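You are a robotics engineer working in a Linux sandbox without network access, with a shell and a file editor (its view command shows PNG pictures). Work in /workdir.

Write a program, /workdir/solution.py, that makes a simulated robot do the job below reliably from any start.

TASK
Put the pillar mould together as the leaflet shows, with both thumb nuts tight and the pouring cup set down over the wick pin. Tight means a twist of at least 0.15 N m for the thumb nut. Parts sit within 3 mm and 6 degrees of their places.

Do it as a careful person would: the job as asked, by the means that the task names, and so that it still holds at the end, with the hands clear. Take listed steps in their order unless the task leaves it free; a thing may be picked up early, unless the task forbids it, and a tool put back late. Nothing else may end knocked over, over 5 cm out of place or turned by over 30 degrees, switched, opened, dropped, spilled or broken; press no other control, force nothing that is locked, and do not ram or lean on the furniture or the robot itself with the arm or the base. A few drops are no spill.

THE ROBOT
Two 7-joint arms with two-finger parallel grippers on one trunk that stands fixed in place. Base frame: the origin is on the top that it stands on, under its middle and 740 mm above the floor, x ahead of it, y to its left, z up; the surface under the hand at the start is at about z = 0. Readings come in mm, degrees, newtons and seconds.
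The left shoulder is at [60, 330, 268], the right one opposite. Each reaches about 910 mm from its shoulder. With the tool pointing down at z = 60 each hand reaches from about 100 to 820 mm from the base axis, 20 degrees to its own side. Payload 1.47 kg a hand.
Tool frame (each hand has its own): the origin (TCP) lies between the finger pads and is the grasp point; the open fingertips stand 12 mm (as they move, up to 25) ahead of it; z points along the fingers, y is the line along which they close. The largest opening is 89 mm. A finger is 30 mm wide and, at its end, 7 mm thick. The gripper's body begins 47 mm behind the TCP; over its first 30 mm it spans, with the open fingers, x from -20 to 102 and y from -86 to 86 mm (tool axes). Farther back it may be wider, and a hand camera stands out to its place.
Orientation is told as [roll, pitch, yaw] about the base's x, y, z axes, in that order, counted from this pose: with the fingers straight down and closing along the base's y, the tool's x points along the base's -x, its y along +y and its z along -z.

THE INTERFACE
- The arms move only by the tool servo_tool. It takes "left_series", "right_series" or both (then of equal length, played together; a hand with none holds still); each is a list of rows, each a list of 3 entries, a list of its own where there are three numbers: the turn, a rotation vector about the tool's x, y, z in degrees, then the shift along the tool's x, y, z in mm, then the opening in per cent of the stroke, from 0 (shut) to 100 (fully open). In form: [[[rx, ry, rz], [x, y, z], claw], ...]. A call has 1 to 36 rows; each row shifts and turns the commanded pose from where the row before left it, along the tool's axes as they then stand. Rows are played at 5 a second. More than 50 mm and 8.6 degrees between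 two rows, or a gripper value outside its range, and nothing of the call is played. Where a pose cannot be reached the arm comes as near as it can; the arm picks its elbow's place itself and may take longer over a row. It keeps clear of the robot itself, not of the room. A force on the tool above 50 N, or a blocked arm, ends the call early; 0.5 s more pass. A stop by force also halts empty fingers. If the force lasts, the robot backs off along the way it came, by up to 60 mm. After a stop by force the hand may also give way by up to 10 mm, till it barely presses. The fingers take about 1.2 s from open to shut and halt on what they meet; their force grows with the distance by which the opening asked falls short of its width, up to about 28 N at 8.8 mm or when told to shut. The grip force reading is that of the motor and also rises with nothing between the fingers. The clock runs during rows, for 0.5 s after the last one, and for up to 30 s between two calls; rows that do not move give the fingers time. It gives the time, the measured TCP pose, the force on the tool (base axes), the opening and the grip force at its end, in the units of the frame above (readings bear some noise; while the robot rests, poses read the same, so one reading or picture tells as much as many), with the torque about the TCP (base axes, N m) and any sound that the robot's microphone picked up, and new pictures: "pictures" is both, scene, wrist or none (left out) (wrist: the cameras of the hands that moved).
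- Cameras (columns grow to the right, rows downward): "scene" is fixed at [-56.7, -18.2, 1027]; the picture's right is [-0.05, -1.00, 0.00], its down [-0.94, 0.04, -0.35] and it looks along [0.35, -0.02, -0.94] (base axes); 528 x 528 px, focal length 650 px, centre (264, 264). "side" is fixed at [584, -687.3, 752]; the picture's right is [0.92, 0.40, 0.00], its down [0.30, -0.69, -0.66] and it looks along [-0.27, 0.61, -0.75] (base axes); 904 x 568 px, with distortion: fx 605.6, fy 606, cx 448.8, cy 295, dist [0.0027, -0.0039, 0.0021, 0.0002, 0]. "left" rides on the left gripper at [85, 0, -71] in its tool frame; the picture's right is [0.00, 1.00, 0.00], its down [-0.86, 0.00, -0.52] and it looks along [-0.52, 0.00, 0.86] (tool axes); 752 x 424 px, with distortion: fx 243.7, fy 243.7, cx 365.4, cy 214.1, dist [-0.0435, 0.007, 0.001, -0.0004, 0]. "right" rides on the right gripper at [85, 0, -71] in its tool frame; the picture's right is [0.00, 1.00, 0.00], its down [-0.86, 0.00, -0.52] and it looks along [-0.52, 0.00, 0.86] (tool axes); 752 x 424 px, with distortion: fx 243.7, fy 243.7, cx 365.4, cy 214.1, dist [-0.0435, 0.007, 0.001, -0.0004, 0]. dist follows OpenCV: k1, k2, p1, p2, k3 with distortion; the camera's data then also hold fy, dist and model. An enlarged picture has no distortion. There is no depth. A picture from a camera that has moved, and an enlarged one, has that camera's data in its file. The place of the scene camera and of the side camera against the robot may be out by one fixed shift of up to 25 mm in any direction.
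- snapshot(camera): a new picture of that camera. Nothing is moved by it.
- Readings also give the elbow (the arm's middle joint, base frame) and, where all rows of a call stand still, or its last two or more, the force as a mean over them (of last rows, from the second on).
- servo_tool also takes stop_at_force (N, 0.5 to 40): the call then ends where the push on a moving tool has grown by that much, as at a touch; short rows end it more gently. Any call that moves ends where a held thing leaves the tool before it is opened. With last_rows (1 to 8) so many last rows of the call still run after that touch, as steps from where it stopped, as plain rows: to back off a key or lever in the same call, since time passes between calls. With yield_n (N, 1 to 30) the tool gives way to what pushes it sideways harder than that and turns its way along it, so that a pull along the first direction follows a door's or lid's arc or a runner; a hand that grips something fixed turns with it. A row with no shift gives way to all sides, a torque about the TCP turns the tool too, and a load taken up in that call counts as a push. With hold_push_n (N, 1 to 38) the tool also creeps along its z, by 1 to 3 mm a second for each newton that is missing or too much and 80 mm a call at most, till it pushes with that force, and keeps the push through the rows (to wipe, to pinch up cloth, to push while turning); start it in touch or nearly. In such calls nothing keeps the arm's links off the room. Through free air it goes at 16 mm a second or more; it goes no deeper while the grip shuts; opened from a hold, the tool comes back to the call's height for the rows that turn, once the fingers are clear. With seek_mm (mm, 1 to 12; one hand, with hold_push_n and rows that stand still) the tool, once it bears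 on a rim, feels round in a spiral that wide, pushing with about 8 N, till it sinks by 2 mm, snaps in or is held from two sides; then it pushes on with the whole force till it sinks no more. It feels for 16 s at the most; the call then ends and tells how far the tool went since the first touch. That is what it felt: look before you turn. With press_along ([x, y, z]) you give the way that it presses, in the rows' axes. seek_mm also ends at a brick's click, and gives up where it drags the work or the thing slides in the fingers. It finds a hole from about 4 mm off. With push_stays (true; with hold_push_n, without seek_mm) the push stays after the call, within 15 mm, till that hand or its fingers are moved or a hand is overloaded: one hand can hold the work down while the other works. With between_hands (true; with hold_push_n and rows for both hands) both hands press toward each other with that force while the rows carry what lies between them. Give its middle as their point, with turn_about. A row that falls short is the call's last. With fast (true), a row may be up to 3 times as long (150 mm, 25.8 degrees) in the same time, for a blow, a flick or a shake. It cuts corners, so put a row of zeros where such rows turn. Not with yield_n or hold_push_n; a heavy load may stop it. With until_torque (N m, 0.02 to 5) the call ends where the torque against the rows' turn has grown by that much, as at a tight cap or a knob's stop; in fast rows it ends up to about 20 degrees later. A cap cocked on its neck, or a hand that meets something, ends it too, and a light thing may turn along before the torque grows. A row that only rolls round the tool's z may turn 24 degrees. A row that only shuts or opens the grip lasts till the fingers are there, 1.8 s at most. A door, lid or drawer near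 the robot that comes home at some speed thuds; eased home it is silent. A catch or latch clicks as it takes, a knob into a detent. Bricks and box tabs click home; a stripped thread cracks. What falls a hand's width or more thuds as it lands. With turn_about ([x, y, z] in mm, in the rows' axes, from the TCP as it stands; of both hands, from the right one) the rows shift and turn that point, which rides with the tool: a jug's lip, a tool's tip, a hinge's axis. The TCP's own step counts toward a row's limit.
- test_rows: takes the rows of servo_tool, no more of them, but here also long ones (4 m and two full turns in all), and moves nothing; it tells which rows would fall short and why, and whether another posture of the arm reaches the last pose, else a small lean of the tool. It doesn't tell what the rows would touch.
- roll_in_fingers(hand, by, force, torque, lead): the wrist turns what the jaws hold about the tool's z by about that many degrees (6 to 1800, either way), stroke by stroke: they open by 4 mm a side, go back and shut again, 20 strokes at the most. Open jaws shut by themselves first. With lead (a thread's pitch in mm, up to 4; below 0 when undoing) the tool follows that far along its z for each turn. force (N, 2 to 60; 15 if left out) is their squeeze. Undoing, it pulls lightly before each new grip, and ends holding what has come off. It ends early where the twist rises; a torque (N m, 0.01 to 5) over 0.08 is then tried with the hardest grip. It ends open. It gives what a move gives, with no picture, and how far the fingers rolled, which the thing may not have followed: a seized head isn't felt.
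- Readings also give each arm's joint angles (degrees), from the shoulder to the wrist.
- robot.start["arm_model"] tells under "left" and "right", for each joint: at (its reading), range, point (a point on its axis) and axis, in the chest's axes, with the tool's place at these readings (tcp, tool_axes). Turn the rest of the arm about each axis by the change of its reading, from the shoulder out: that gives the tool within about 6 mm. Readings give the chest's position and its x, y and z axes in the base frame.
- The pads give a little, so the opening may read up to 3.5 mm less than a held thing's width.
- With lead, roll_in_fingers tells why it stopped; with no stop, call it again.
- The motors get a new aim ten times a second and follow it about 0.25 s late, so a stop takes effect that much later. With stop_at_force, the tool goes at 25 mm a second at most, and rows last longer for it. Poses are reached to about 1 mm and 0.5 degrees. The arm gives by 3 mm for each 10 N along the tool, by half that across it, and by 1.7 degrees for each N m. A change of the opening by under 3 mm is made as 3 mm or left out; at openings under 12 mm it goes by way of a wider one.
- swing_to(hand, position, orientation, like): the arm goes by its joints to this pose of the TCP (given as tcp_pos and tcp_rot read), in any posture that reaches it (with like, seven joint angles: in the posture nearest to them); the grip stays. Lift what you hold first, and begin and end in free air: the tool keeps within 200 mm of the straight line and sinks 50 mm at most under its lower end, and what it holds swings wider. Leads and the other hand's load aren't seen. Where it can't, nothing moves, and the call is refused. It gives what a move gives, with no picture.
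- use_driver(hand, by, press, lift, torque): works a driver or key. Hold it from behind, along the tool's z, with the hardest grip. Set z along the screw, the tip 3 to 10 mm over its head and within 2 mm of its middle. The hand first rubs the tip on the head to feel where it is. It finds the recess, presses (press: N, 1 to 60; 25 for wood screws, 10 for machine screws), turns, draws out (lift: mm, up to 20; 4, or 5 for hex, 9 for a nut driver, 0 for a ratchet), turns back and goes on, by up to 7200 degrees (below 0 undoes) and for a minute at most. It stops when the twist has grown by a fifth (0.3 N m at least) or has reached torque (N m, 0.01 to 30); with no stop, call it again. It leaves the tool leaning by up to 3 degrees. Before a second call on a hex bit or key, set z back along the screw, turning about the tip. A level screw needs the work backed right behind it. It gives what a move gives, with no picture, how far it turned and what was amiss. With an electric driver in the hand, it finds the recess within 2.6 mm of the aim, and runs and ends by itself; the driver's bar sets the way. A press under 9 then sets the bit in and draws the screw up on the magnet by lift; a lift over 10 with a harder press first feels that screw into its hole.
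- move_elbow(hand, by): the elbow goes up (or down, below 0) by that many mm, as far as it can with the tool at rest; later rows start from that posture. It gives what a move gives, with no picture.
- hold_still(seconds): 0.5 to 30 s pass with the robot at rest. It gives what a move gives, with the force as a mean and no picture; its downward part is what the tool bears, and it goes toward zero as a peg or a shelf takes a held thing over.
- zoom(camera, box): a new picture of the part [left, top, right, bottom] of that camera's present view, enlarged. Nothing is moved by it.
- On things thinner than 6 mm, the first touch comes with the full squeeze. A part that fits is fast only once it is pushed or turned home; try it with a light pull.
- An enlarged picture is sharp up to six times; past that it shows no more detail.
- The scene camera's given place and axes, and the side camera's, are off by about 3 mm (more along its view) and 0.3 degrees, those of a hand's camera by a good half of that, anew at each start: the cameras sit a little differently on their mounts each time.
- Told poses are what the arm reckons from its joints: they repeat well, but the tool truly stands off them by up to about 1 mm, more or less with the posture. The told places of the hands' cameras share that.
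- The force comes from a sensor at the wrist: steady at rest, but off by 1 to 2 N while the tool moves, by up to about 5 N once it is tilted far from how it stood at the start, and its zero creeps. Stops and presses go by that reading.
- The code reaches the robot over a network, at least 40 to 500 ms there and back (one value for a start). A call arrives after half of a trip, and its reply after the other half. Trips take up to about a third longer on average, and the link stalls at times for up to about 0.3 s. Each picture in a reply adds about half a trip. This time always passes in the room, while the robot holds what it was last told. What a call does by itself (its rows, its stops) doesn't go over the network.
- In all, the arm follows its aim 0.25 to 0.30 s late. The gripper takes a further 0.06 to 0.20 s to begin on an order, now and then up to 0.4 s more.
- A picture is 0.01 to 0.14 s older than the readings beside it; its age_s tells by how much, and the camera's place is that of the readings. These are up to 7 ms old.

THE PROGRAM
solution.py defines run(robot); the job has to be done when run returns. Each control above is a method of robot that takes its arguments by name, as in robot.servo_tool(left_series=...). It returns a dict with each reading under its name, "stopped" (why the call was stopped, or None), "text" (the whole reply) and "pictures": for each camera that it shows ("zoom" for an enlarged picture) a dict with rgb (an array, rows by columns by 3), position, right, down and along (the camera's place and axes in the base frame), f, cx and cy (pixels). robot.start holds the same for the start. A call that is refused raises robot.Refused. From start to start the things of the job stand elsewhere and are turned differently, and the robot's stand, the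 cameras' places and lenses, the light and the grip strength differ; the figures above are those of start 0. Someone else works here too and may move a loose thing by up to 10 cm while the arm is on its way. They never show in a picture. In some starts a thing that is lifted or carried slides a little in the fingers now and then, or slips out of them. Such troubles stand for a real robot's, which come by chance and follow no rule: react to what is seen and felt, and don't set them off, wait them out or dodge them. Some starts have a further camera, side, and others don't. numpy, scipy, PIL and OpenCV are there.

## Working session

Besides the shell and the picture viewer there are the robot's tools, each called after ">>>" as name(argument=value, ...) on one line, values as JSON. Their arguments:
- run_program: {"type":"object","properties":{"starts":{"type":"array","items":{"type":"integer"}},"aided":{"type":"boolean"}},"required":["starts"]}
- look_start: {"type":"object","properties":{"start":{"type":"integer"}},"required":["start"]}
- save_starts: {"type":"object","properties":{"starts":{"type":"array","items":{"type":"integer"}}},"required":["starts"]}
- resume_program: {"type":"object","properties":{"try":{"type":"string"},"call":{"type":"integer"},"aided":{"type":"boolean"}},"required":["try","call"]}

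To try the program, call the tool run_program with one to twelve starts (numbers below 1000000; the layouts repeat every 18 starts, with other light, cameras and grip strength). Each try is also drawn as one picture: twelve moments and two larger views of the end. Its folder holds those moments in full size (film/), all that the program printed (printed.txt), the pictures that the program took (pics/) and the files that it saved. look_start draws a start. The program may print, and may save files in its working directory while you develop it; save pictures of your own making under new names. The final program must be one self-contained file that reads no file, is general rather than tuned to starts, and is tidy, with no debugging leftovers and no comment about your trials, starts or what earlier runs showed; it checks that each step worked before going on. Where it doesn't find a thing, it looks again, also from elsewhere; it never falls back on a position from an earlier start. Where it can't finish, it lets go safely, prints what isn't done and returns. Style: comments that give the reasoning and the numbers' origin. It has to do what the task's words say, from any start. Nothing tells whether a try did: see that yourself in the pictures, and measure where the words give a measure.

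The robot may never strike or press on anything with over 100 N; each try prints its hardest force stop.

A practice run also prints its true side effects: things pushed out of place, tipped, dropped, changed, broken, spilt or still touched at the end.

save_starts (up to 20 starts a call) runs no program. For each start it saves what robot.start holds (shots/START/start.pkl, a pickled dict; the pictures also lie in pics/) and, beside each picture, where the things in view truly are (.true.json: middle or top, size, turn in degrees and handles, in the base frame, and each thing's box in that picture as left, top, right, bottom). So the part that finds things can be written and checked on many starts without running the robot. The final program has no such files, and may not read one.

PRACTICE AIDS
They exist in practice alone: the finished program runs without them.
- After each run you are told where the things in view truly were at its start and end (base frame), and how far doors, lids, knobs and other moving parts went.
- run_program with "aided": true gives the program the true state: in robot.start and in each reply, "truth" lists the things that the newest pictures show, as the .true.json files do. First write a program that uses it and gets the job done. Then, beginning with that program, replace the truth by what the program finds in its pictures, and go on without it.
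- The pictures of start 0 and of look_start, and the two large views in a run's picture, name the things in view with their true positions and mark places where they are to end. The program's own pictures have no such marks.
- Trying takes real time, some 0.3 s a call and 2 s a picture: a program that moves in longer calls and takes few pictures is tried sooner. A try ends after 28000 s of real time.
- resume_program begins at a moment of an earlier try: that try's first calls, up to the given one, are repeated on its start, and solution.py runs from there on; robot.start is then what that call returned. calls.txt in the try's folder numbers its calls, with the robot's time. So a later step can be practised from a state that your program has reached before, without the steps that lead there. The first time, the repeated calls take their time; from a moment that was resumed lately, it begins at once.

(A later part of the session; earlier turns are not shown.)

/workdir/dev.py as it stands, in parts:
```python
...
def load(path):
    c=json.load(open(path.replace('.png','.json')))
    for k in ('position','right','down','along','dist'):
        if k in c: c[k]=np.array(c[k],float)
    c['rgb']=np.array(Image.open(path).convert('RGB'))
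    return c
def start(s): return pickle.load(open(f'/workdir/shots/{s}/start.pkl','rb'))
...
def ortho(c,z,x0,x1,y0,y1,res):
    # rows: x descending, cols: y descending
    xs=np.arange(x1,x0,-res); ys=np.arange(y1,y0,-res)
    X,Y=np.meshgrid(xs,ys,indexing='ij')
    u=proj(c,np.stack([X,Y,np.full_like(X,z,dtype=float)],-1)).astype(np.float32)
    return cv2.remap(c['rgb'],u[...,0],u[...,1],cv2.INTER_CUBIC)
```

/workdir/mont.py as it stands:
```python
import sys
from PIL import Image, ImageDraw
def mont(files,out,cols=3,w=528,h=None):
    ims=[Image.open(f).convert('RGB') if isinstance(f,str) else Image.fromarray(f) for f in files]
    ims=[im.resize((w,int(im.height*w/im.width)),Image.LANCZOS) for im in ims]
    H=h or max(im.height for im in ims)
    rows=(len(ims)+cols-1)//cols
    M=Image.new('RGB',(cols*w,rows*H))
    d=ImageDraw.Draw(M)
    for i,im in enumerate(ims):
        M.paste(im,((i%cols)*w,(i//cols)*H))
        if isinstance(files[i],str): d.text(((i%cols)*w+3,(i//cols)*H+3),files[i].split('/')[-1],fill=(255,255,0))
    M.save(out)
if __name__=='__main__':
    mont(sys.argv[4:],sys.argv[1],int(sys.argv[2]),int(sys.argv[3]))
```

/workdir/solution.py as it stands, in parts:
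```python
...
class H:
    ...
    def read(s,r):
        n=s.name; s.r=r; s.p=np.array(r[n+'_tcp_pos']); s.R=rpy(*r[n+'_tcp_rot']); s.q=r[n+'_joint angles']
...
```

View /workdir/v/a.png

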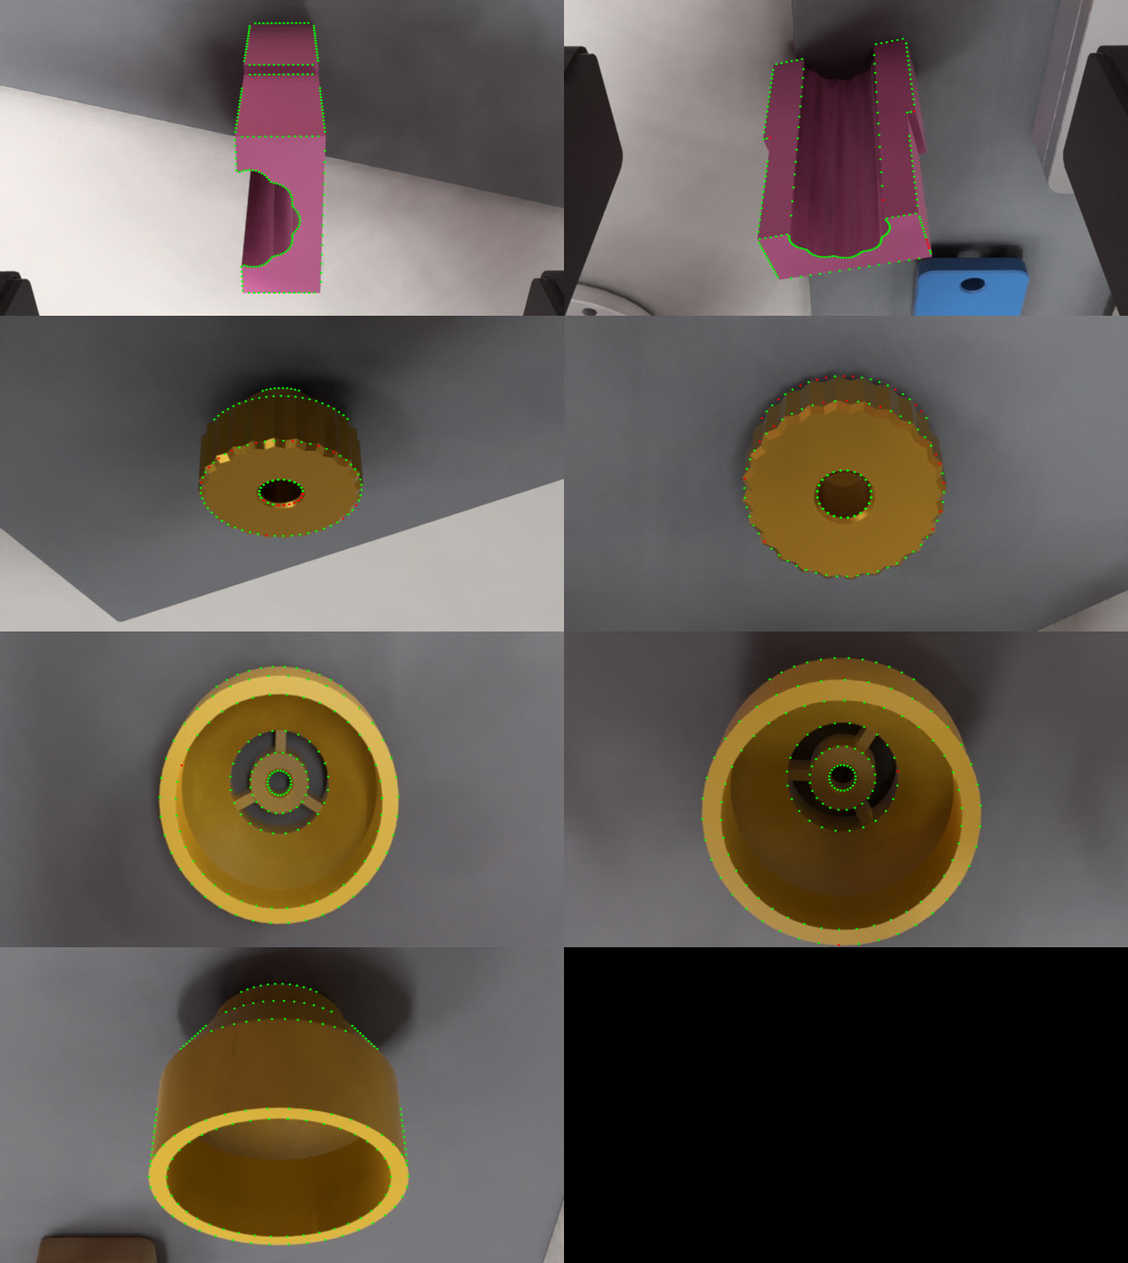

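```bash
cd /workdir
mkdir -p src; cat > k1.py <<'EOF'
import numpy as np,pickle
from scipy.spatial.transform import Rotation as Rot
from dev import start
S=start(0)
class K:
    def __init__(s,m):
        s.at=np.array(m['at']);s.pt=np.array(m['point'])+[0,0,268];s.ax=np.array(m['axis']);s.ax/=np.linalg.norm(s.ax,axis=1,keepdims=True)
        s.p=np.array(m['tcp'])+[0,0,268];s.R=np.array(m['tool_axes']).T
    def fk(s,q):
        R=np.eye(3);t=np.zeros(3);P=[];A=[];F=[]
        for i in range(7):
            P.append(R@s.pt[i]+t);A.append(R@s.ax[i])
            r=Rot.from_rotvec(s.ax[i]*np.radians(q[i]-s.at[i])).as_matrix()
            t=t+R@(s.pt[i]-r@s.pt[i]);R=R@r;F.append((R,t))
        return R@s.p+t,R@s.R,np.array(P),np.array(A),F
    def ik(s,q,p,R,w=300):
        q=np.array(q,float)
        for it in range(6):
            pp,RR,P,A,_=s.fk(q)
            e=np.r_[p-pp,w*Rot.from_matrix(R@RR.T).as_rotvec()]
            J=np.r_[np.cross(A,pp-P).T,w*A.T]
            q+=np.degrees(J.T@np.linalg.solve(J@J.T+np.eye(6),e))
        return q
if __name__=='__main__':
  np.set_printoptions(precision=1,suppress=True,linewidth=150)
  for run in('003','004'):
    for h,log in zip(('left','right'),pickle.load(open(f'runs/{run}_start0/log.pkl','rb'))):
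        k=K(S['arm_model'][h])
        for (p0,R0,q0),(p1,R1,q1) in zip(log,log[1:]):
            rv=Rot.from_matrix(R0.T@R1).as_rotvec()
            if np.linalg.norm(p1-p0)<100 and np.linalg.norm(rv)<.5: continue
            q=q0
            for t in np.linspace(0,1,30): q=k.ik(q,p0+t*(p1-p0),R0@Rot.from_rotvec(rv*t).as_matrix())
            print(h[0],np.array(q1),'err',q-q1,np.linalg.norm(k.fk(q1)[0]-p1).round(1))
  k=K(S['arm_model']['left']); p,R,P,A,F=k.fk([38.3,-48.0,-29.8,131.2,-23.2,91.7,-163.2]);print(P,A)
  c=P[4]+A[4]*((P[3]-P[4])@A[4]);print('corner',c)
EOF
python3 k1.py; python3 -c "
from dev import *
import numpy as np
for s in (0,6,2):
  c=start(s)['pictures']['left'];o=ortho(c,0,450,600,400,900,1).astype(float).mean(0);g=o[:,0]-o[:,1];print(s,900-np.argmin(np.diff(g)))
"
```

```text
l [  8.9 -27.   -3.1 130.6  -1.4  76.4 -83.6] err [-0.3 -0.   0.2  0.1  0.1 -0.1 -0.1] 0.2
r [ 56.3 -21.8 -13.7 132.6 -44.8  89.  -59.3] err [ 1.4 -0.1 -1.2  0.  -0.3  0.3  0.3] 0.7
r [ 46.2 -21.   -5.  133.1 -42.8  86.7  29.2] err [-0.  -0.1  0.1  0.   0.  -0.  -0. ] 0.5
r [ 64.4 -35.1 -39.2 128.6 -21.8  80.6 -55.8] err [-0.8  0.3  0.5  0.1  0.4 -0.2 -0.4] 0.3
l [ 12.7  -8.3   2.  130.8   0.6  57.7 -75.9] err [-0.2 -0.   0.1 -0.   0.1 -0.  -0.1] 0.7
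l [  6.6  -7.3  16.9 129.4   2.5  57.7  82.1] err [ 0.1  0.1 -0.1 -0.1 -0.   0.   0. ] 0.4
l [  0.3   7.3   8.9 142.2  -2.2  30.5 100.9] err [-0.2  0.   0.2 -0.  -0.1  0.   0.1] 0.5
l [  0.3 -10.5   8.7 132.9   1.9  57.3  97.8] err [-0.1 -0.   0.1  0.  -0.  -0.  -0. ] 0.2
l [ 13.   -3.8  18.5 125.7   1.1  58.   70.8] err [ 0.1 -0.  -0.1  0.   0.1 -0.  -0.1] 0.5
l [  6.6 -46.4   5.2 159.1   4.1  67.1  60.4] err [ 0.4  0.  -0.3 -0.  -0.3  0.   0.3] 0.2
l [-49.6 -80.9  56.5 160.7  55.3  91.8 175.6] err [ 25.6  25.8 -16.5   3.5 -20.7 -24.   20.5] 0.3
r [  63.4  -38.2  -61.3  136.6  -35.4   68.6 -127.2] err [ 0.  -0.1 -0.1 -0.  -0.1  0.1  0. ] 1.1
r [  88.1  -27.   -99.2  146.1  -45.5   38.7 -123.7] err [-0.1  0.1  0.1  0.  -0.1 -0.1  0. ] 0.3
r [  82.3  -28.4  -84.4  121.   -31.2   65.4 -137.3] err [ 0.1 -0.5  0.1 -0.  -0.6  0.2  0.4] 0.5
r [ 52.2 -31.3 -42.8 142.9 -23.4  63.2 -65. ] err [ 1.2 -0.5 -1.1 -0.  -0.8  0.3  0.7] 0.7
r [  71.6  -25.4  -66.6  148.4  -32.4   47.2 -129.3] err [ 0.2 -0.3 -0.2  0.1 -0.3  0.1  0.3] 0.7
r [ 37.9 -45.1 -35.9 169.5 -31.1  53.7 -59.7] err [ 0.1 -0.1 -0.2  0.1 -0.2  0.   0.1] 0.6
r [ 57.1 -18.8 -31.3 167.2 -19.6  30.4 -45.9] err [ 0.8 -0.  -0.8 -0.1 -0.4  0.1  0.4] 0.4
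r [ 56.1 -42.  -22.8 154.7 -16.6  65.8 -44.4] err [-0.4  0.1  0.3 -0.   0.2 -0.1 -0.3] 0.6
r [ 65.4 -15.4 -25.4 136.3  -7.9  58.1 -45.2] err [-0.5  0.1  0.5 -0.1  0.2  0.  -0.1] 0.8
r [ 56.9 -13.4 -13.8 139.   -4.   54.1  45.9] err [-0.5 -0.   0.5  0.1  0.1 -0.1 -0.2] 0.3
r [ 59.2 -35.1  -7.2 152.7  -4.8  61.9  41.5] err [-0.5  0.   0.4  0.1  0.3  0.  -0.2] 0.7
r [ 76.4 -12.7 -15.2 147.5  -4.8  44.8 -24.9] err [ 2.5 -0.1 -2.5  0.  -0.7  0.   0.6] 0.6
r [ 60.7 -45.9 -27.3 152.1 -20.2  71.4 -42.1] err [-1.6  0.5  1.3  0.1  1.1 -0.3 -1.2] 0.4
r [ 56.  -42.  -47.4 136.6 -30.4  76.8 -65.1] err [-0.5  0.3  0.3  0.1  0.4 -0.3 -0.3] 0.3
[[  60.   330.   268. ]
 [  60.   330.   268. ]
 [-110.9  464.9  464.1]
 [ -70.8  466.5  498. ]
 [ 262.5  398.7  585. ]
 [ 262.5  398.7  585. ]
 [ 337.6  379.5  489.2]] [[ 0.   0.  -1. ]
 [ 0.6  0.8  0. ]
 [ 0.6 -0.5 -0.7]
 [ 0.3  0.9 -0.4]
 [-1.   0.3 -0. ]
 [ 0.3  1.   0. ]
 [-0.  -0.   1. ]]
corner [-65.9 494.9 569.8]
0 578
6 530
2 730
```

```bash
cd /workdir
cat > src/10_head.py <<'EOF'
"""Put the pillar mould together as its leaflet shows.

Order: wick pin, two mould halves, clamp collar, top plate, two thumb nuts, pouring cup.
Each part is found with the hand cameras by fitting its outline to enlarged pictures,
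picked up, measured again in the fingers, lowered into place under a force guard and
looked at once more. Lengths are in mm, angles in degrees, forces in N.
"""
import math

import cv2
import numpy as np
from scipy.spatial.transform import Rotation


class Setback(Exception):
    """A step went wrong in a way that a new look and a new attempt may mend."""


class GiveUp(Exception):
    """The job cannot be finished."""


# ----------------------------------------------------------------------------------------
# Poses: 4 x 4 matrices
# ----------------------------------------------------------------------------------------

X, Y, Z = np.eye(3)


def shift(*offset):
    pose = np.eye(4)
    pose[:3, 3] = np.hstack(offset)
    return pose


def turn(axis, angle=1.0):
    """The rotation by the rotation vector axis * angle."""
    pose = np.eye(4)
    pose[:3, :3] = Rotation.from_rotvec(np.multiply(axis, angle), degrees=True).as_matrix()
    return pose


def inverse(pose):
    return np.linalg.inv(pose)


def apply(pose, points):
    return np.asarray(points, float) @ pose[:3, :3].T + pose[:3, 3]


def place(pose):
    return pose[:3, 3].copy()


def rotation_vector(pose):
    return Rotation.from_matrix(pose[:3, :3]).as_rotvec(degrees=True)


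def heading(direction):
    return math.degrees(math.atan2(direction[1], direction[0]))


def angle_between(a, b):
    return math.degrees(math.atan2(np.linalg.norm(np.cross(a, b)), np.dot(a, b)))


def unit(vectors):
    return vectors / (np.linalg.norm(vectors, axis=-1, keepdims=True) + 1e-12)


def wrap(angle):
    return (angle + 180) % 360 - 180


def at_height(pose, z):
    return shift(0, 0, z - pose[2, 3]) @ pose


def least_turn(a, b):
    """The smallest rotation that takes direction a to direction b."""
    return turn(unit(np.cross(a, b)), angle_between(a, b))


FINGERS_DOWN = np.diag([-1.0, 1.0, -1.0, 1.0])


def pointing_down(position, yaw):
    return shift(position) @ turn(Z, yaw) @ FINGERS_DOWN


EOF
cat > src/20_shapes.py <<'EOF'
# ----------------------------------------------------------------------------------------
# The kit. All sizes were measured in enlarged pictures. Each shape stands on z = 0 in its
# own frame, the way up that the leaflet shows, with its long side along x.
# ----------------------------------------------------------------------------------------

BOARD_TOP = 9.0      # the work board lies on the table, which is at z = 0
STUD_SPAN = 56.0     # from the middle of the mould base to each stud
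BASE_TOP = 25.0      # this and the following heights count from the board
POCKET_FLOOR = 17.0
STUD_TIP = 121.0
PIN_LENGTH = 125.0


def outline(points, closed=False, spacing=2.5):
    """Sample points and tangents along a chain of straight edges."""
    points = np.array(points, float)
    ends = np.roll(points, -1, axis=0) if closed else points[1:]
    rows = []
    for a, b in zip(points, ends):
        count = max(1, round(np.linalg.norm(b - a) / spacing))
        share = (np.arange(count)[:, None] + 0.5) / count
        rows.append(np.hstack([a + share * (b - a), np.tile(unit(b - a), (count, 1))]))
    return np.vstack(rows)


def ring(radius, z, x=0.0):
    angle = np.linspace(0, 2 * np.pi, int(16 + 2.5 * radius), endpoint=False)
    cos, sin = np.cos(angle), np.sin(angle)
    return np.c_[x + radius * cos, radius * sin, np.full(len(angle), z), -sin, cos, 0 * sin]


def rectangle(half_x, half_y, z, radius=0.0):
    corners = [(sx * (half_x - radius) + radius * math.cos(a),
                sy * (half_y - radius) + radius * math.sin(a), z)
               for k, (sx, sy) in enumerate([(1, 1), (-1, 1), (-1, -1), (1, -1)])
               for a in np.radians(90 * k + np.linspace(0, 90, 5 if radius else 1))]
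    return outline(corners, closed=True)


def in_slab(x, y, z, half_x, half_y, height, radius):
    corner = np.hypot(np.maximum(abs(x) - half_x + radius, 0),
                      np.maximum(abs(y) - half_y + radius, 0))
    return (corner < radius) & (z > 0) & (z < height)


class Shape:
    """A part's body (solid), the edges that show in a picture, and its colour.

    cones are the round walls (x, r0, z0, r1, z1), whose outline depends on the viewpoint.
    rests are the tilts (rotation vectors) in which the part can lie on a flat top.
    """

    def __init__(self, name, low, high, solid, edges, cones=(), colour=None, rests=(),
                 is_round=False):
        self.name, self.solid, self.cones, self.colour = name, solid, cones, colour
        self.low, self.high = np.array(low, float), np.array(high, float)
        self.middle = (self.low + self.high) / 2
        self.radius = np.linalg.norm(self.high - self.middle)
        self.edges = np.vstack(edges)
        self.rests = [turn(tilt) for tilt in [(0, 0, 0), *rests]]
        self.is_round = is_round
        axes = [np.linspace(a + 0.2, b - 0.2, math.ceil((b - a) / 2) + 1)
                for a, b in zip(low, high)]
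        grid = np.stack(np.meshgrid(*axes, indexing="ij"), -1).reshape(-1, 3)
        grid = grid[self.contains(grid)]
        buried = np.all([self.contains(grid + step) for step in 2 * np.vstack([X, Y, Z, -X, -Y, -Z])], 0)
        self.skin = grid[~buried]

    def contains(self, points):
        inside = np.all((points > self.low) & (points < self.high), axis=-1)
        inside[inside] = self.solid(*points[inside].T)
        return inside

    def edges_from(self, eye):
        """All edge samples, with the outlines of the round walls as seen from eye."""
        rows = [self.edges]
        for x, r0, z0, r1, z1 in self.cones:
            distance = math.hypot(eye[0] - x, eye[1])
            level_radius = r0 + (r1 - r0) * (eye[2] - z0) / (z1 - z0)
            if abs(level_radius) < distance:
                for side in (1, -1):
                    a = math.atan2(eye[1], eye[0] - x) + side * math.acos(level_radius / distance)
                    rows.append(outline([(x + r * math.cos(a), r * math.sin(a), z)
                                         for r, z in ((r0, z0), (r1, z1))]))
        return np.vstack(rows)


def base_shape():
    def solid(x, y, z):
        flare = np.clip(z - (BASE_TOP - 2), 0, None)
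        pocket = (abs(x) < 28.6 + flare) & (abs(y) < 22.6 + flare) & (z > POCKET_FLOOR - 0.01)
        stud = np.hypot(abs(x) - STUD_SPAN, y) < np.where(z < 97.4, 5.4, 2.85)
        return in_slab(x, y, z, 80, 45, BASE_TOP - 0.4, 7) & ~pocket | stud

    edges = [rectangle(80, 45, BASE_TOP - 0.3, 7), rectangle(30.5, 24.5, BASE_TOP),
             rectangle(28.65, 22.65, BASE_TOP - 1.85), ring(3.6, POCKET_FLOOR)]
    cones = []
    for x in (STUD_SPAN, -STUD_SPAN):
        edges += [ring(2.0, STUD_TIP, x), ring(4.7, 97.5, x)]
        cones += [(x, 5.45, 30, 5.45, 95), (x, 2.93, 99, 2.93, 118)]
    return Shape("mould base", (-80, -45, 0), (80, 45, STUD_TIP), solid, edges, cones)


def half_shape():
    """The frame's origin lies on the axis of the fluted cavity, which opens toward -y."""
    def flute(angle):
        return 14.7 + 1.4 * abs(np.sin(5 * angle))

    def solid(x, y, z):
        return (abs(x) < np.where(z < 40, 28, 25)) & (np.hypot(x, y) > flute(np.arctan2(y, x)))

    angle = np.linspace(0, np.pi, 31)
    cavity = np.c_[flute(angle) * np.cos(angle), flute(angle) * np.sin(angle)].tolist()
    edges = [outline([(*p, z) for p in cavity + [(-w, 0), (-w, 22), (w, 22), (w, 0)]], True)
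             for z, w in ((0, 28), (80, 25))]
    for s in (1, -1):
        edges += [outline([(28 * s, y, 0), (28 * s, y, 40), (25 * s, y, 40), (25 * s, y, 80)])
                  for y in (0, 22)]
        edges += [outline([(w * s, 0, 40), (w * s, 22, 40)]) for w in (25, 28)]
        edges.append(outline([(14.7 * s, 0, 0), (14.7 * s, 0, 80)]))
    return Shape("mould half", (-28, 0, 0), (28, 22, 80), solid, edges, colour="pink",
                 rests=[90 * X, -90 * X, 90 * Y, -90 * Y, 180 * Y])


def flat_shape(name, half_y, bore, in_window, window_edge, colour):
    """Collar and plate: 136 long and 8 thick; their openings have 1 mm chamfers."""
    def solid(x, y, z):
        flare = np.clip(abs(z - 4) - 3, 0, None)
        rim = np.clip(abs(z - 4) - 3.3, 0, None)
        return (in_slab(x, y, z, 68 - rim, half_y - rim, 8, 8) & ~in_window(x, y, flare + 0.05)
                & (np.hypot(abs(x) - STUD_SPAN, y) > bore + flare + 0.05))

    edges = [rectangle(68, half_y, z, 8) for z in (0.7, 7.3)]
    for z in (1, 7):
        edges += [window_edge(z), ring(bore, z, STUD_SPAN), ring(bore, z, -STUD_SPAN)]
    return Shape(name, (-68, -half_y, 0), (68, half_y, 8), solid, edges, colour=colour)


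def round_shape(name, outer, inner, rings, colour, rests):
    """A turned part, from the (radius, height) corners of its outer and inner profile."""
    def solid(x, y, z):
        r = np.hypot(x, y)
        return ((r < np.interp(z, *np.transpose(outer)[::-1]) - 0.05)
                & (r > np.interp(z, *np.transpose(inner)[::-1]) + 0.05))

    r, height = np.max(outer, axis=0)
    cones = [(0, *a, *b) for a, b in zip(outer, outer[1:]) if b[1] - a[1] > 3]
    return Shape(name, (-r, -r, 0), (r, r, height), solid, [ring(*c) for c in rings], cones,
                 colour, rests, is_round=True)


BASE = base_shape()
HALF = half_shape()
COLLAR = flat_shape("clamp collar", 28, 6.0,
                    lambda x, y, more: (abs(x) < 25.55 + more) & (abs(y) < 22.6 + more),
                    lambda z: rectangle(25.55, 22.6, z), "blue")
PLATE = flat_shape("top plate", 23, 3.3, lambda x, y, more: np.hypot(x, y) < 14 + more,
                   lambda z: ring(14, z), None)
NUT = round_shape("thumb nut", [(7, 0), (7, 5), (12.6, 5.01), (12.6, 13.4), (12, 14)],
                  [(4, 0), (3.3, 0.7), (3.3, 13.3), (4, 14)],
                  [(7, 0), (12.6, 5.3), (12.6, 13.4), (3.3, 0.7), (3.3, 13.3)],
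                  "yellow", [45 * X, 90 * X, 135 * X, 180 * X])
CUP = round_shape("pouring cup", [(13.3, 0), (13.5, 7), (17, 7.01), (23, 15), (23, 31)],
                  [(2.3, 0), (2.3, 8), (10.4, 8.01), (20, 19), (20, 31)],
                  [(13.3, 0), (23, 15), (23, 31), (20, 31), (10.4, 8.1), (6.1, 8.1)],
                  "yellow", [55 * X, 90 * X, 180 * X])
PIN = round_shape("wick pin", [(1.4, 0), (2, 0.6), (2, PIN_LENGTH - 0.6), (1.4, PIN_LENGTH)],
                  [(-1, 0), (-1, PIN_LENGTH)], [(1.4, 0), (1.4, PIN_LENGTH)], None, [90 * X])
STAND = Shape("pin stand", (-13, -13, 0), (13, 13, 24),
              lambda x, y, z: in_slab(x, y, z, 13, 13, 23.5, 3.5),
              [rectangle(13, 13, z, 3.5) for z in (0, 23.4)], colour="wood")


class Part:
    """A shape at a pose in the robot's base frame."""

    def __init__(self, shape, pose):
        self.shape, self.pose = shape, pose

    @property
    def middle(self):
        return apply(self.pose, self.shape.middle)

    @property
    def axis(self):
        return self.pose[:3, 2]

    @property
    def tilt(self):
        return angle_between(self.axis, Z)

    @property
    def skin(self):
        return apply(self.pose, self.shape.skin)


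def resting(shape, attitude, xy, support):
    """The shape in that attitude, its middle over xy, its lowest point at height support."""
    middle = apply(attitude, shape.middle)
    lowest = apply(attitude, shape.skin)[:, 2].min() - 0.2
    return Part(shape, shift(xy[0] - middle[0], xy[1] - middle[1], support - lowest) @ attitude)


# ----------------------------------------------------------------------------------------
# The gripper, as boxes in its tool frame, measured in pictures taken square-on
# ----------------------------------------------------------------------------------------

STROKE = 88.9
CAMERA = np.array([85.0, 0.0, -71.0])


def tip_reach(width):
    """How far the fingertips stand ahead of the TCP: they swing on links 55 mm long."""
    return math.sqrt(55 ** 2 - (width / 2 - 8) ** 2) - 30


def gripper_boxes(width):
    """Rows of (low corner, high corner); the first two are the pads."""
    tip, inner = tip_reach(width), width / 2
    finger = [(15, 0, 7, 0, 39), (8, 7, 14, 8, 39), (12, 2, 19, 39, 56), (6, 8, 32, 50, 62),
              (6, 8, 47, 58, 85)]  # half width in x; outward from the pad; back from the tip
    boxes = [[(-w, min(s * (inner + a), s * (inner + b)), tip - d),
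              (w, max(s * (inner + a), s * (inner + b)), tip - c)]
             for w, a, b, c, d in finger for s in (1, -1)]
    boxes += [[(-22, -50, -80), (28, 50, -47)],      # palm
              [(-38, -50, -250), (38, 50, -80)],     # body and flange
              [(-51, -18, -118), (-22, 18, -76)],    # box on the side away from the camera
              [(69, -14, -102), (103, 14, -64)],     # camera
              [(38, -7, -125), (75, 7, -88)]]        # its rod
    return np.array(boxes, float)


EOF
cat > src/30_vision.py <<'EOF'
# ----------------------------------------------------------------------------------------
# Vision
# ----------------------------------------------------------------------------------------

class Camera:
    """fix is the camera's true pose in the frame of its told pose; calibration finds it."""

    def __init__(self, name):
        self.name, self.fix = name, np.eye(4)


def told_pose(picture):
    pose = shift(picture["position"])
    axes = np.column_stack([picture[key] for key in ("right", "down", "along")])
    pose[:3, :3] = Rotation.from_matrix(axes).as_matrix()
    return pose


class View:
    """One picture with its camera; for a hand camera also the tool's pose and opening."""

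    def __init__(self, picture, camera, tool=None, width=None, gain=None):
        self.camera, self.told, self.tool, self.width = camera, told_pose(picture), tool, width
        self.focal = np.array([picture["f"], picture.get("fy", picture["f"])])
        self.centre = np.array([picture["cx"], picture["cy"]]) - 0.5  # array indices
        self.dist = np.array(picture.get("dist", np.zeros(5)), float)
        rgb = picture["rgb"].astype(np.float32)
        self.size = np.array(rgb.shape[1::-1])
        self.gain = grey_balance(rgb) if gain is None else gain
        self.rgb = rgb * self.gain
        self._layers = {}

    @property
    def pose(self):
        return self.told @ self.camera.fix

    @property
    def eye(self):
        return place(self.pose)

    def project(self, points):
        """Pixels of points; those behind the lens or far outside it land off the picture."""
        local = apply(inverse(self.pose), points)
        depth = np.maximum(local[..., 2], 1e-3)
        x, y = local[..., 0] / depth, local[..., 1] / depth
        k1, k2, p1, p2, k3 = self.dist
        r2 = np.minimum(x * x + y * y, 6.0)
        scale = 1 + r2 * (k1 + r2 * (k2 + r2 * k3))
        bent = np.stack([x * scale + 2 * p1 * x * y + p2 * (r2 + 2 * x * x),
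                         y * scale + 2 * p2 * x * y + p1 * (r2 + 2 * y * y)], -1)
        return np.where(r2[..., None] < 6.0, bent * self.focal + self.centre, -1e4)

    def rays(self, pixels):
        flat = (np.asarray(pixels, float).reshape(-1, 1, 2) - self.centre) / self.focal
        flat = cv2.undistortPoints(flat, np.eye(3), self.dist).reshape(-1, 2)
        return unit(np.c_[flat, np.ones(len(flat))]) @ self.pose[:3, :3].T

    def on_level(self, pixels, z):
        """Where the rays through the pixels meet the level plane at height z."""
        rays = self.rays(pixels)
        return self.eye + rays * ((z - self.eye[2]) / np.minimum(rays[:, 2], -1e-3))[:, None]

    def pixels_per_mm(self, point):
        return self.focal[0] / max(apply(inverse(self.pose), point)[2], 20.0)

    def in_frame(self, pixels, margin=3):
        return np.all((pixels >= margin) & (pixels < self.size - margin), axis=-1)

    def behind_gripper(self, points):
        """Which points this camera's own fingers or palm hide."""
        if self.tool is None:
            return np.zeros(len(points), bool)
        to_tool = inverse(self.tool)
        eye = apply(to_tool, self.eye)
        ways = apply(to_tool, points) - eye
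        boxes = gripper_boxes(self.width)[:-3] + [[-1, -0.3, -1], [1, 0.3, 1]]
        cuts = (boxes[:, :, None, :] - eye) / np.where(abs(ways) < 1e-9, 1e-9, ways)
        enter, leave = cuts.min(1).max(-1), cuts.max(1).min(-1)
        return np.any((enter < leave) & (enter < 1) & (leave > 0), axis=0)

    def layer(self, colour, blur):
        """The share (0..1) of a colour in each pixel; for None, the shades themselves."""
        if (colour, blur) not in self._layers:
            if colour is None:
                image = np.sqrt(self.rgb + 10)  # evens out edges in light and in shadow
            else:
                image = colour_share(cv2.GaussianBlur(self.rgb, (0, 0), 0.8), colour)
            self._layers[colour, blur] = cv2.GaussianBlur(image, (0, 0), blur)
        return self._layers[colour, blur]


def grey_balance(rgb):
    """Gains that take out the colour cast: board, table and walls are mostly grey."""
    pixels = rgb[::4, ::4].reshape(-1, 3)
    top, low = pixels.max(1), pixels.min(1)
    grey = pixels[(top > 45) & (top < 250) & (top - low < 0.25 * top)]
    if len(grey) < 200:
        return np.ones(3, np.float32)
    return 1 / np.median(grey / grey.mean(1, keepdims=True), axis=0)


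def colour_share(rgb, colour):
    """Chroma over brightness, so that shadow hardly matters; 0.5 is the border.

    The parts reach about twice the border's value. The pink wall, the blue-grey camera
    pole and the wooden stand (against yellow) stay at about half of it.
    """
    r, g, b = np.moveaxis(rgb / (rgb.sum(-1, keepdims=True) + 25), -1, 0)
    strength = {"pink": lambda: np.minimum(r - g, 2.2 * (b - g)) / 0.09,
                "blue": lambda: np.minimum(b - r, 2.5 * (g - r)) / 0.14,
                "yellow": lambda: np.minimum(g - b, r - b) / 0.14,
                "wood": lambda: np.minimum(r - b, 2.5 * (g - b)) / 0.10}[colour]()
    return np.clip(strength - 0.5, 0, 1).astype(np.float32)


def crosses(part, points, directions, steps):
    """Whether the lines from points along directions, tried at steps, enter the part."""
    to_part = inverse(part.pose)
    start, way = apply(to_part, points), directions @ to_part[:3, :3].T
    near = np.linalg.norm(np.cross(part.shape.middle - start, way), axis=1) < part.shape.radius
    hit = np.zeros(len(points), bool)
    tried = start[near, None] + steps[:, None] * way[near, None]
    hit[near] = part.shape.contains(tried).any(1)
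    return hit


SIGHT_STEPS = np.r_[0.3, 0.6, 1, 1.5, 2.2, 3, 4, 5.5, np.arange(7, 200, 2.0)]


def visible_edges(part, view, others):
    """Edge samples of a part that the view shows: points and tangents, in the base frame."""
    samples = part.shape.edges_from(apply(inverse(part.pose), view.eye))
    points, tangents = apply(part.pose, samples[:, :3]), samples[:, 3:] @ part.pose[:3, :3].T
    keep = view.in_frame(view.project(points)) & ~view.behind_gripper(points)
    for blocker in (part, *others):
        index = np.flatnonzero(keep)
        keep[index] = ~crosses(blocker, points[index], unit(view.eye - points[index]), SIGHT_STEPS)
    return points[keep], tangents[keep]


class Edges:
    """The visible edge samples of a part in a view, each with the picture's edges near it.

    With by_colour only the silhouette counts, and only where the part's colour ends the
    right way round: that finds the part from far off. Without, any change of shade does.
    """

    PEAKS = 4

    def __init__(self, part, view, others, reach, by_colour):
        self.view = view
        points, tangents = visible_edges(part, view, others)
        sight = unit(view.eye - points)
        across = unit(np.cross(tangents, sight))
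        if by_colour:
            steps = np.r_[-SIGHT_STEPS[:50], 0, SIGHT_STEPS[:50]]
            inner, outer = (crosses(part, points + s * across, sight, steps) for s in (-0.7, 0.7))
            across *= np.where(inner, 1, -1)[:, None]
            points, tangents, across = (a[inner != outer] for a in (points, tangents, across))
        self.local = apply(inverse(part.pose), points)
        pixels = view.project(points)
        along = unit(view.project(points + 0.1 * tangents) - pixels)
        self.normals = along[:, ::-1] * [1, -1]
        self.normals *= np.sign(((view.project(points + across) - pixels) * self.normals)
                                .sum(1, keepdims=True))
        self.scale = view.pixels_per_mm(part.middle)
        self.peaks = self.strength = np.zeros((len(points), self.PEAKS))
        if len(points):
            self._search(pixels, along, max(reach * self.scale, 3.0),
                         part.shape.colour if by_colour else None)

    def _search(self, pixels, along, reach, colour):
        step = max(0.5, reach / 24)
        offsets = step * np.arange(-round(reach / step) - 2, round(reach / step) + 3)
        image = self.view.layer(colour, max(0.7, round(step)))
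        profile = 0
        for slide in (-1.5, 0, 1.5):  # a mean along the edge quiets the grain
            at = (pixels + slide * along)[:, None] + offsets[:, None] * self.normals[:, None]
            profile = profile + cv2.remap(image, at.astype(np.float32), None, cv2.INTER_CUBIC,
                                          borderMode=cv2.BORDER_REPLICATE) / 3
        change = profile[:, :-2] - profile[:, 2:]
        # Scaled so that a clear edge gives about 1 and grain about 0.1.
        slope = np.maximum(change, 0) / 0.15 if colour else np.linalg.norm(change, axis=2) / 0.6
        before, here, after = slope[:, :-2], slope[:, 1:-1], slope[:, 2:]
        strength = here * ((here > before) & (here >= after) & (here > 0.2))
        exact = offsets[2:-2] + step * (before - after) / (2 * np.minimum(
            before - 2 * here + after, -1e-6))
        best = np.argsort(-strength, axis=1)[:, :self.PEAKS]
        self.strength = np.minimum(np.take_along_axis(strength, best, 1), 2.0)
        found = np.where(self.strength > 0, np.take_along_axis(exact, best, 1), 0)
        self.peaks = (pixels * self.normals).sum(1, keepdims=True) + found

    def levels(self, pose):
        """The samples' places along their normals, in pixels, with the part at pose."""
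        return (self.view.project(apply(pose, self.local)) * self.normals).sum(1)

    def match(self, levels, tolerance):
        """Each sample's distance to the edge that suits it best, and the trust in it."""
        sigma = max(tolerance * self.scale, 0.7)
        gaps = self.peaks - levels[:, None]
        trust = np.sqrt(self.strength) * np.exp(-0.5 * (gaps / sigma) ** 2)
        best = trust.argmax(1)[:, None]
        return (np.take_along_axis(gaps, best, 1)[:, 0],
                np.take_along_axis(trust, best, 1)[:, 0] / sigma ** 2)

    def hits(self, pose):
        near = abs(self.peaks - self.levels(pose)[:, None]) < max(0.35 * self.scale, 1.0)
        return np.any(near & (self.strength > 0), axis=1)


# How far a pose may stray from the first guess: three shifts (mm), three turns (degrees).
FREE = (10, 10, 10, 20, 20, 20)
LEVEL = (10, 10, 0.01, 0.01, 0.01, 10)
MOUNT_SPREAD = (2.5, 2.5, 3.5, 0.25, 0.25, 0.25)  # the stated error of a hand camera's pose


def nudge(step):
    return shift(step[:3]) @ turn(step[3:])


def fit(part, views, spread, reach, others=(), frame=None, calibrate=None):
    """Move the part until its edges lie on those of the pictures.

    It moves in the axes of frame (by default the base's, about the part's middle), held
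    back by spread. reach is how far off the guess may be. calibrate names a camera whose
    mounting error is found along with it. Returns the part and the share of its visible
    edges that the pictures bear out.
    """
    frame = shift(part.middle) if frame is None else frame
    start, first_fix = inverse(frame) @ part.pose, calibrate and calibrate.fix
    prior = 1 / np.square(np.r_[spread, MOUNT_SPREAD if calibrate else []])
    state = np.zeros(len(prior))

    def pose_for(values):
        if calibrate:
            calibrate.fix = first_fix @ nudge(values[6:])
        return frame @ nudge(values[:6]) @ start

    reaches = [reach / 2 ** k for k in range(6) if reach / 2 ** k > 1.1] + [1.0, 0.7]
    for stage in reaches:
        moved = Part(part.shape, pose_for(state))
        by_colour = bool(part.shape.colour) and stage > 1.1
        found = [Edges(moved, view, others, stage, by_colour) for view in views]
        found = [edges for edges in found if len(edges.local)]
        if not found:
            return Part(part.shape, pose_for(0 * state)), 0.0

        def levels(values):
            pose = pose_for(values)
            return np.concatenate([edges.levels(pose) for edges in found])

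        jacobian = np.column_stack([(levels(state + 0.01 * e) - levels(state - 0.01 * e)) / 0.02
                                    for e in np.eye(len(state))])
        for tolerance in stage * np.geomspace(0.6, 0.2, 6):
            pose = pose_for(state)
            gaps, trust = np.hstack([edges.match(edges.levels(pose), tolerance) for edges in found])
            weighted = jacobian.T * trust * 0.25  # neighbouring samples share their errors
            state = state + np.linalg.solve(weighted @ jacobian + np.diag(prior),
                                            weighted @ gaps - prior * state)
    pose = pose_for(state)
    hits = np.concatenate([edges.hits(pose) for edges in found])
    return Part(part.shape, pose), hits.sum() / max(len(hits), 25)


def blobs(view, colour, z):
    """Patches of a colour: where their middles lie at height z, and their sizes in mm^2."""
    mask = (view.layer(colour, 0.7) > 0.5).astype(np.uint8)
    mask = cv2.morphologyEx(mask, cv2.MORPH_CLOSE, np.ones((3, 3), np.uint8))
    _, _, stats, centres = cv2.connectedComponentsWithStats(mask)
    result = []
    for area, centre in zip(stats[1:, cv2.CC_STAT_AREA], centres[1:]):
        if area >= 20:
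            point = view.on_level(centre, z)[0]
            slant = unit(point - view.eye) @ view.pose[:3, 2]
            if not view.behind_gripper(point[None])[0]:
                result.append((point, area * slant / view.pixels_per_mm(point) ** 2))
    return result


def silhouette(part, view, shrink):
    """The part's outline filled in, in a picture that is shrink times smaller."""
    pixels = np.round((view.project(part.skin) + 0.5) / shrink - 0.5).astype(int)
    size = np.round(view.size / shrink).astype(int)
    pixels = pixels[np.all((pixels >= 0) & (pixels < size), axis=1)]
    mask = np.zeros(size[::-1], np.uint8)
    mask[pixels[:, 1], pixels[:, 0]] = 1
    return cv2.morphologyEx(mask, cv2.MORPH_CLOSE, np.ones((3, 3), np.uint8))


def colour_match(part, view, search):
    """How well the part's silhouette covers a patch of its colour and ends where that ends.

    Returns the best match (1 is perfect) within search mm, and the part slid there.
    """
    shrink = max(1.0, round(2.0 * view.pixels_per_mm(part.middle) * 2) / 2)
    body = silhouette(part, view, shrink)
    if body.sum() < 10:
        return 0.0, part
    fringe = cv2.dilate(body, np.ones((5, 5), np.uint8))
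    x, y, w, h = cv2.boundingRect(fringe)
    fringe = fringe - body
    template = (body / body.sum() - 0.7 * fringe / max(fringe.sum(), 1))[y:y + h, x:x + w]
    pad = round(search * view.pixels_per_mm(part.middle) / shrink)
    share = cv2.resize(view.layer(part.shape.colour, 0.7), body.shape[::-1],
                       interpolation=cv2.INTER_AREA)
    window = np.pad(share, pad)[y:y + h + 2 * pad, x:x + w + 2 * pad]
    scores = cv2.matchTemplate(window, template.astype(np.float32), cv2.TM_CCORR)
    _, best, _, spot = cv2.minMaxLoc(scores)
    middle = part.middle
    moved = view.on_level(view.project(middle) + shrink * (np.array(spot) - pad), middle[2])[0]
    return best, Part(part.shape, shift(moved - middle) @ part.pose)


def pose_by_colour(shape, views, xy, support, others=()):
    """Find how a coloured part lies near xy, trying each way in which it can rest.

    support(xy) is the height of the top there. Returns the part and a score up to 1.
    """
    guesses = []
    for index, rest in enumerate(shape.rests):
        spins = shape.is_round and abs(rest[2, 2]) > 0.99
        ranked = []
        for yaw in [0] if spins else range(0, 360, 15):
            part = resting(shape, turn(Z, yaw) @ rest, xy, support(xy))
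            _, part = colour_match(part, views[0], 45)
            _, part = colour_match(part, views[0], 8)
            ranked.append((np.mean([colour_match(part, view, 8)[0] for view in views]), part))
        ranked.sort(key=lambda guess: -guess[0])
        # A half turned end for end looks much the same, so keep the runner-up as well.
        unlike = [guess for guess in ranked if np.linalg.norm(
            rotation_vector(inverse(ranked[0][1].pose) @ guess[1].pose)) > 100]
        guesses += ranked[:1] + unlike[:1]
    guesses.sort(key=lambda guess: -guess[0])
    results = []
    for match, part in guesses[:6]:
        if match > guesses[0][0] - 0.2:
            part, share = fit(part, views, FREE, 8, others)
            match = np.mean([colour_match(part, view, 0)[0] for view in views])
            results.append((part, (share + match) / 2))
    return max(results, key=lambda result: result[1])


def poses_by_edges(shape, view, z, area, count=3, grid=2.0):
    """Likely poses of a flat, upright shape that stands at height z within area (x0, y0, x1, y1).

    The picture is mapped onto the plane of the shape's top face, and the face's edges are
    slid and turned over it. Edge directions are doubled, so light and dark may swap.
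    """
    levels = shape.edges[:, 2]
    top = max(np.unique(levels), key=lambda level: (abs(levels - level) < 0.8).sum() + level / 99)
    samples = shape.edges[abs(levels - top) < 0.8]
    plane = np.stack(np.meshgrid(np.arange(area[0], area[2], grid),
                                 np.arange(area[1], area[3], grid), z + top), -1)[:, :, 0]
    pixels = view.project(plane)
    image = cv2.remap(view.layer(None, 0.7).mean(2), pixels.astype(np.float32), None,
                      cv2.INTER_LINEAR, borderMode=cv2.BORDER_REPLICATE)
    slope = (cv2.Sobel(image, -1, 1, 0) + 1j * cv2.Sobel(image, -1, 0, 1)) / 8
    field = slope ** 2 / (abs(slope) ** 2 + 0.15 ** 2) * view.in_frame(pixels)
    half = math.ceil(shape.radius / grid)
    found = []
    for yaw in range(0, 180, 2):
        spin = np.exp(1j * math.radians(yaw))
        points = (samples[:, 0] + 1j * samples[:, 1]) * spin / grid
        template = np.zeros((2 * half + 1, 2 * half + 1), complex)
        np.add.at(template, (np.round(points.imag).astype(int) + half,
                             np.round(points.real).astype(int) + half),
                  -((samples[:, 3] + 1j * samples[:, 4]) * spin) ** 2 / len(samples))
        scores = sum(cv2.filter2D(take(field).astype(np.float32), -1,
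                                  take(template).astype(np.float32),
                                  borderType=cv2.BORDER_CONSTANT) for take in (np.real, np.imag))
        _, score, _, (column, row) = cv2.minMaxLoc(scores)
        found.append((score, Part(shape, shift(plane[row, column, :2], z) @ turn(Z, yaw))))
    result = []
    for score, part in sorted(found, key=lambda item: -item[0]):
        if all(np.linalg.norm(part.middle - other.middle) > 15 for _, other in result):
            result.append((score, part))
    return result[:count]


EOF
cat > vt.py <<'EOF'
import sys,time,pickle,glob
exec(''.join(open(f).read() for f in sorted(glob.glob('/workdir/src/[123]*.py'))))
import dev
from mont import mont
def toolpose(p,rot): 
    T=shift(p); T[:3,:3]=Rotation.from_euler('xyz',rot,degrees=True).as_matrix(); return T@FINGERS_DOWN
def overlay(view,parts,others=()):
    im=np.clip(view.rgb,0,255).astype(np.uint8).copy()
    for part in parts:
        e=Edges(part,view,[o for o in (*others,*parts) if o is not part],0.7,False)
        if not len(e.local): continue
        for a,o in zip(view.project(apply(part.pose,e.local)),e.hits(part.pose)): cv2.circle(im,(int(a[0]*8),int(a[1]*8)),9,(0,255,0) if o else (255,0,0),-1,cv2.LINE_AA,3)
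    return im
def desc(p): return f"{p.shape.name} mid {p.middle.round(2)} yaw {heading(p.pose[:3,0]):.2f} tilt {p.tilt:.2f} axis {p.axis.round(2)}"
EOF
cat > t1.py <<'EOF'
from vt import *
P=pickle.load(open('runs/004_start0/pics.pkl','rb'))
C={h:Camera(h) for h in('left','right')}
def V(i):
    tag,h,p,R,c=P[i];T=shift(p);T[:3,:3]=R
    j=i
    while 'dist' not in P[j][4]: j-=1
    return View(c,C[h],T,88.7,grey_balance(P[j][4]['rgb'].astype(np.float32)))
t=time.time()
r=poses_by_edges(BASE,V(17),9,(100,-400,600,400));print([(round(s,2),desc(p)) for s,p in r],time.time()-t)
b,s=fit(r[0][1],[V(15),V(18)],LEVEL,6,calibrate=C['right']);print(desc(b),s,place(C['right'].fix),rotation_vector(C['right'].fix),time.time()-t)
ims=[overlay(V(15),[b]),overlay(V(18),[b])]
for sh,vs,xy,sup in[(HALF,[24,26],(244,-110),9),(HALF,[37,39],(285,260),9),(NUT,[3,1],(495,-400),9),(CUP,[28,30],(455,180),9),(COLLAR,[10,13],(290,-280),17),(NUT,[28,30],(455,180),9),(CUP,[3,1],(495,-400),9)]:
    t=time.time();vs=[V(i) for i in vs]
    p,s=pose_by_colour(sh,vs,xy,lambda xy:sup);print(desc(p),round(s,2),round(time.time()-t,1));ims+=[overlay(vs[0],[p])]
r=poses_by_edges(PLATE,V(7),17,(100,-500,600,400));print([(round(s,2),desc(p)) for s,p in r])
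p,s=fit(r[0][1],[V(5),V(8)],FREE,5);print(desc(p),s)
ims[-2:]=[overlay(V(8),[p])]
p,s=fit(Part(STAND,shift(412,81,9)),[V(35)],LEVEL,5);print(desc(p),s);ims+=[overlay(V(35),[p])]
mont(ims,'v/a.png',3,500)
EOF
python3 t1.py
```

```text
[(0.82, 'mould base mid [364.  -70.   69.5] yaw 92.00 tilt 0.00 axis [0. 0. 1.]'), (0.3, 'mould base mid [ 208.  -140.    69.5] yaw 8.00 tilt 0.00 axis [0. 0. 1.]'), (0.3, 'mould base mid [ 162.  -208.    69.5] yaw 38.00 tilt 0.00 axis [0. 0. 1.]')] 0.6342058181762695
mould base mid [362.95 -69.72  69.5 ] yaw 90.11 tilt 0.00 axis [0. 0. 1.] 0.9103448275862069 [ 0.87422369  1.16438898 -3.14846846] [ 0.11140221 -0.03638173 -0.03243203] 0.7593138217926025
mould half mid [ 234.46 -103.6    48.06] yaw -165.67 tilt 0.05 axis [ 0. -0.  1.] 0.89 1.0
mould half mid [294.34 266.53  47.55] yaw 141.07 tilt 0.39 axis [0.01 0.   1.  ] 0.64 0.9
thumb nut mid [ 491.67 -407.53   14.92] yaw -0.00 tilt 1.03 axis [-0.01  0.01  1.  ] 0.9 0.6
pouring cup mid [460.86 181.82  21.92] yaw 0.29 tilt 7.89 axis [-0.07  0.12  0.99] 0.63 0.6
clamp collar mid [ 298.33 -289.96   19.85] yaw 90.04 tilt 0.25 axis [-0.  0.  1.] 0.85 0.3
thumb nut mid [445.3  190.3   20.76] yaw 66.97 tilt 63.50 axis [ 0.82 -0.37  0.45] 0.44 0.5
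pouring cup mid [ 482.1  -407.84   38.54] yaw 150.83 tilt 85.61 axis [0.49 0.87 0.08] 0.27 0.6
[(0.95, 'top plate mid [ 402. -290.   21.] yaw 90.00 tilt 0.00 axis [0. 0. 1.]'), (0.35, 'top plate mid [ 502. -462.   21.] yaw 136.00 tilt 0.00 axis [0. 0. 1.]'), (0.28, 'top plate mid [ 500. -444.   21.] yaw 126.00 tilt 0.00 axis [0. 0. 1.]')]
top plate mid [ 403.05 -289.5    20.4 ] yaw 90.15 tilt 0.12 axis [-0. -0.  1.] 0.9794871794871794
pin stand mid [413.89  82.2   21.  ] yaw -0.15 tilt 0.00 axis [0. 0. 1.] 0.6323529411764706
```

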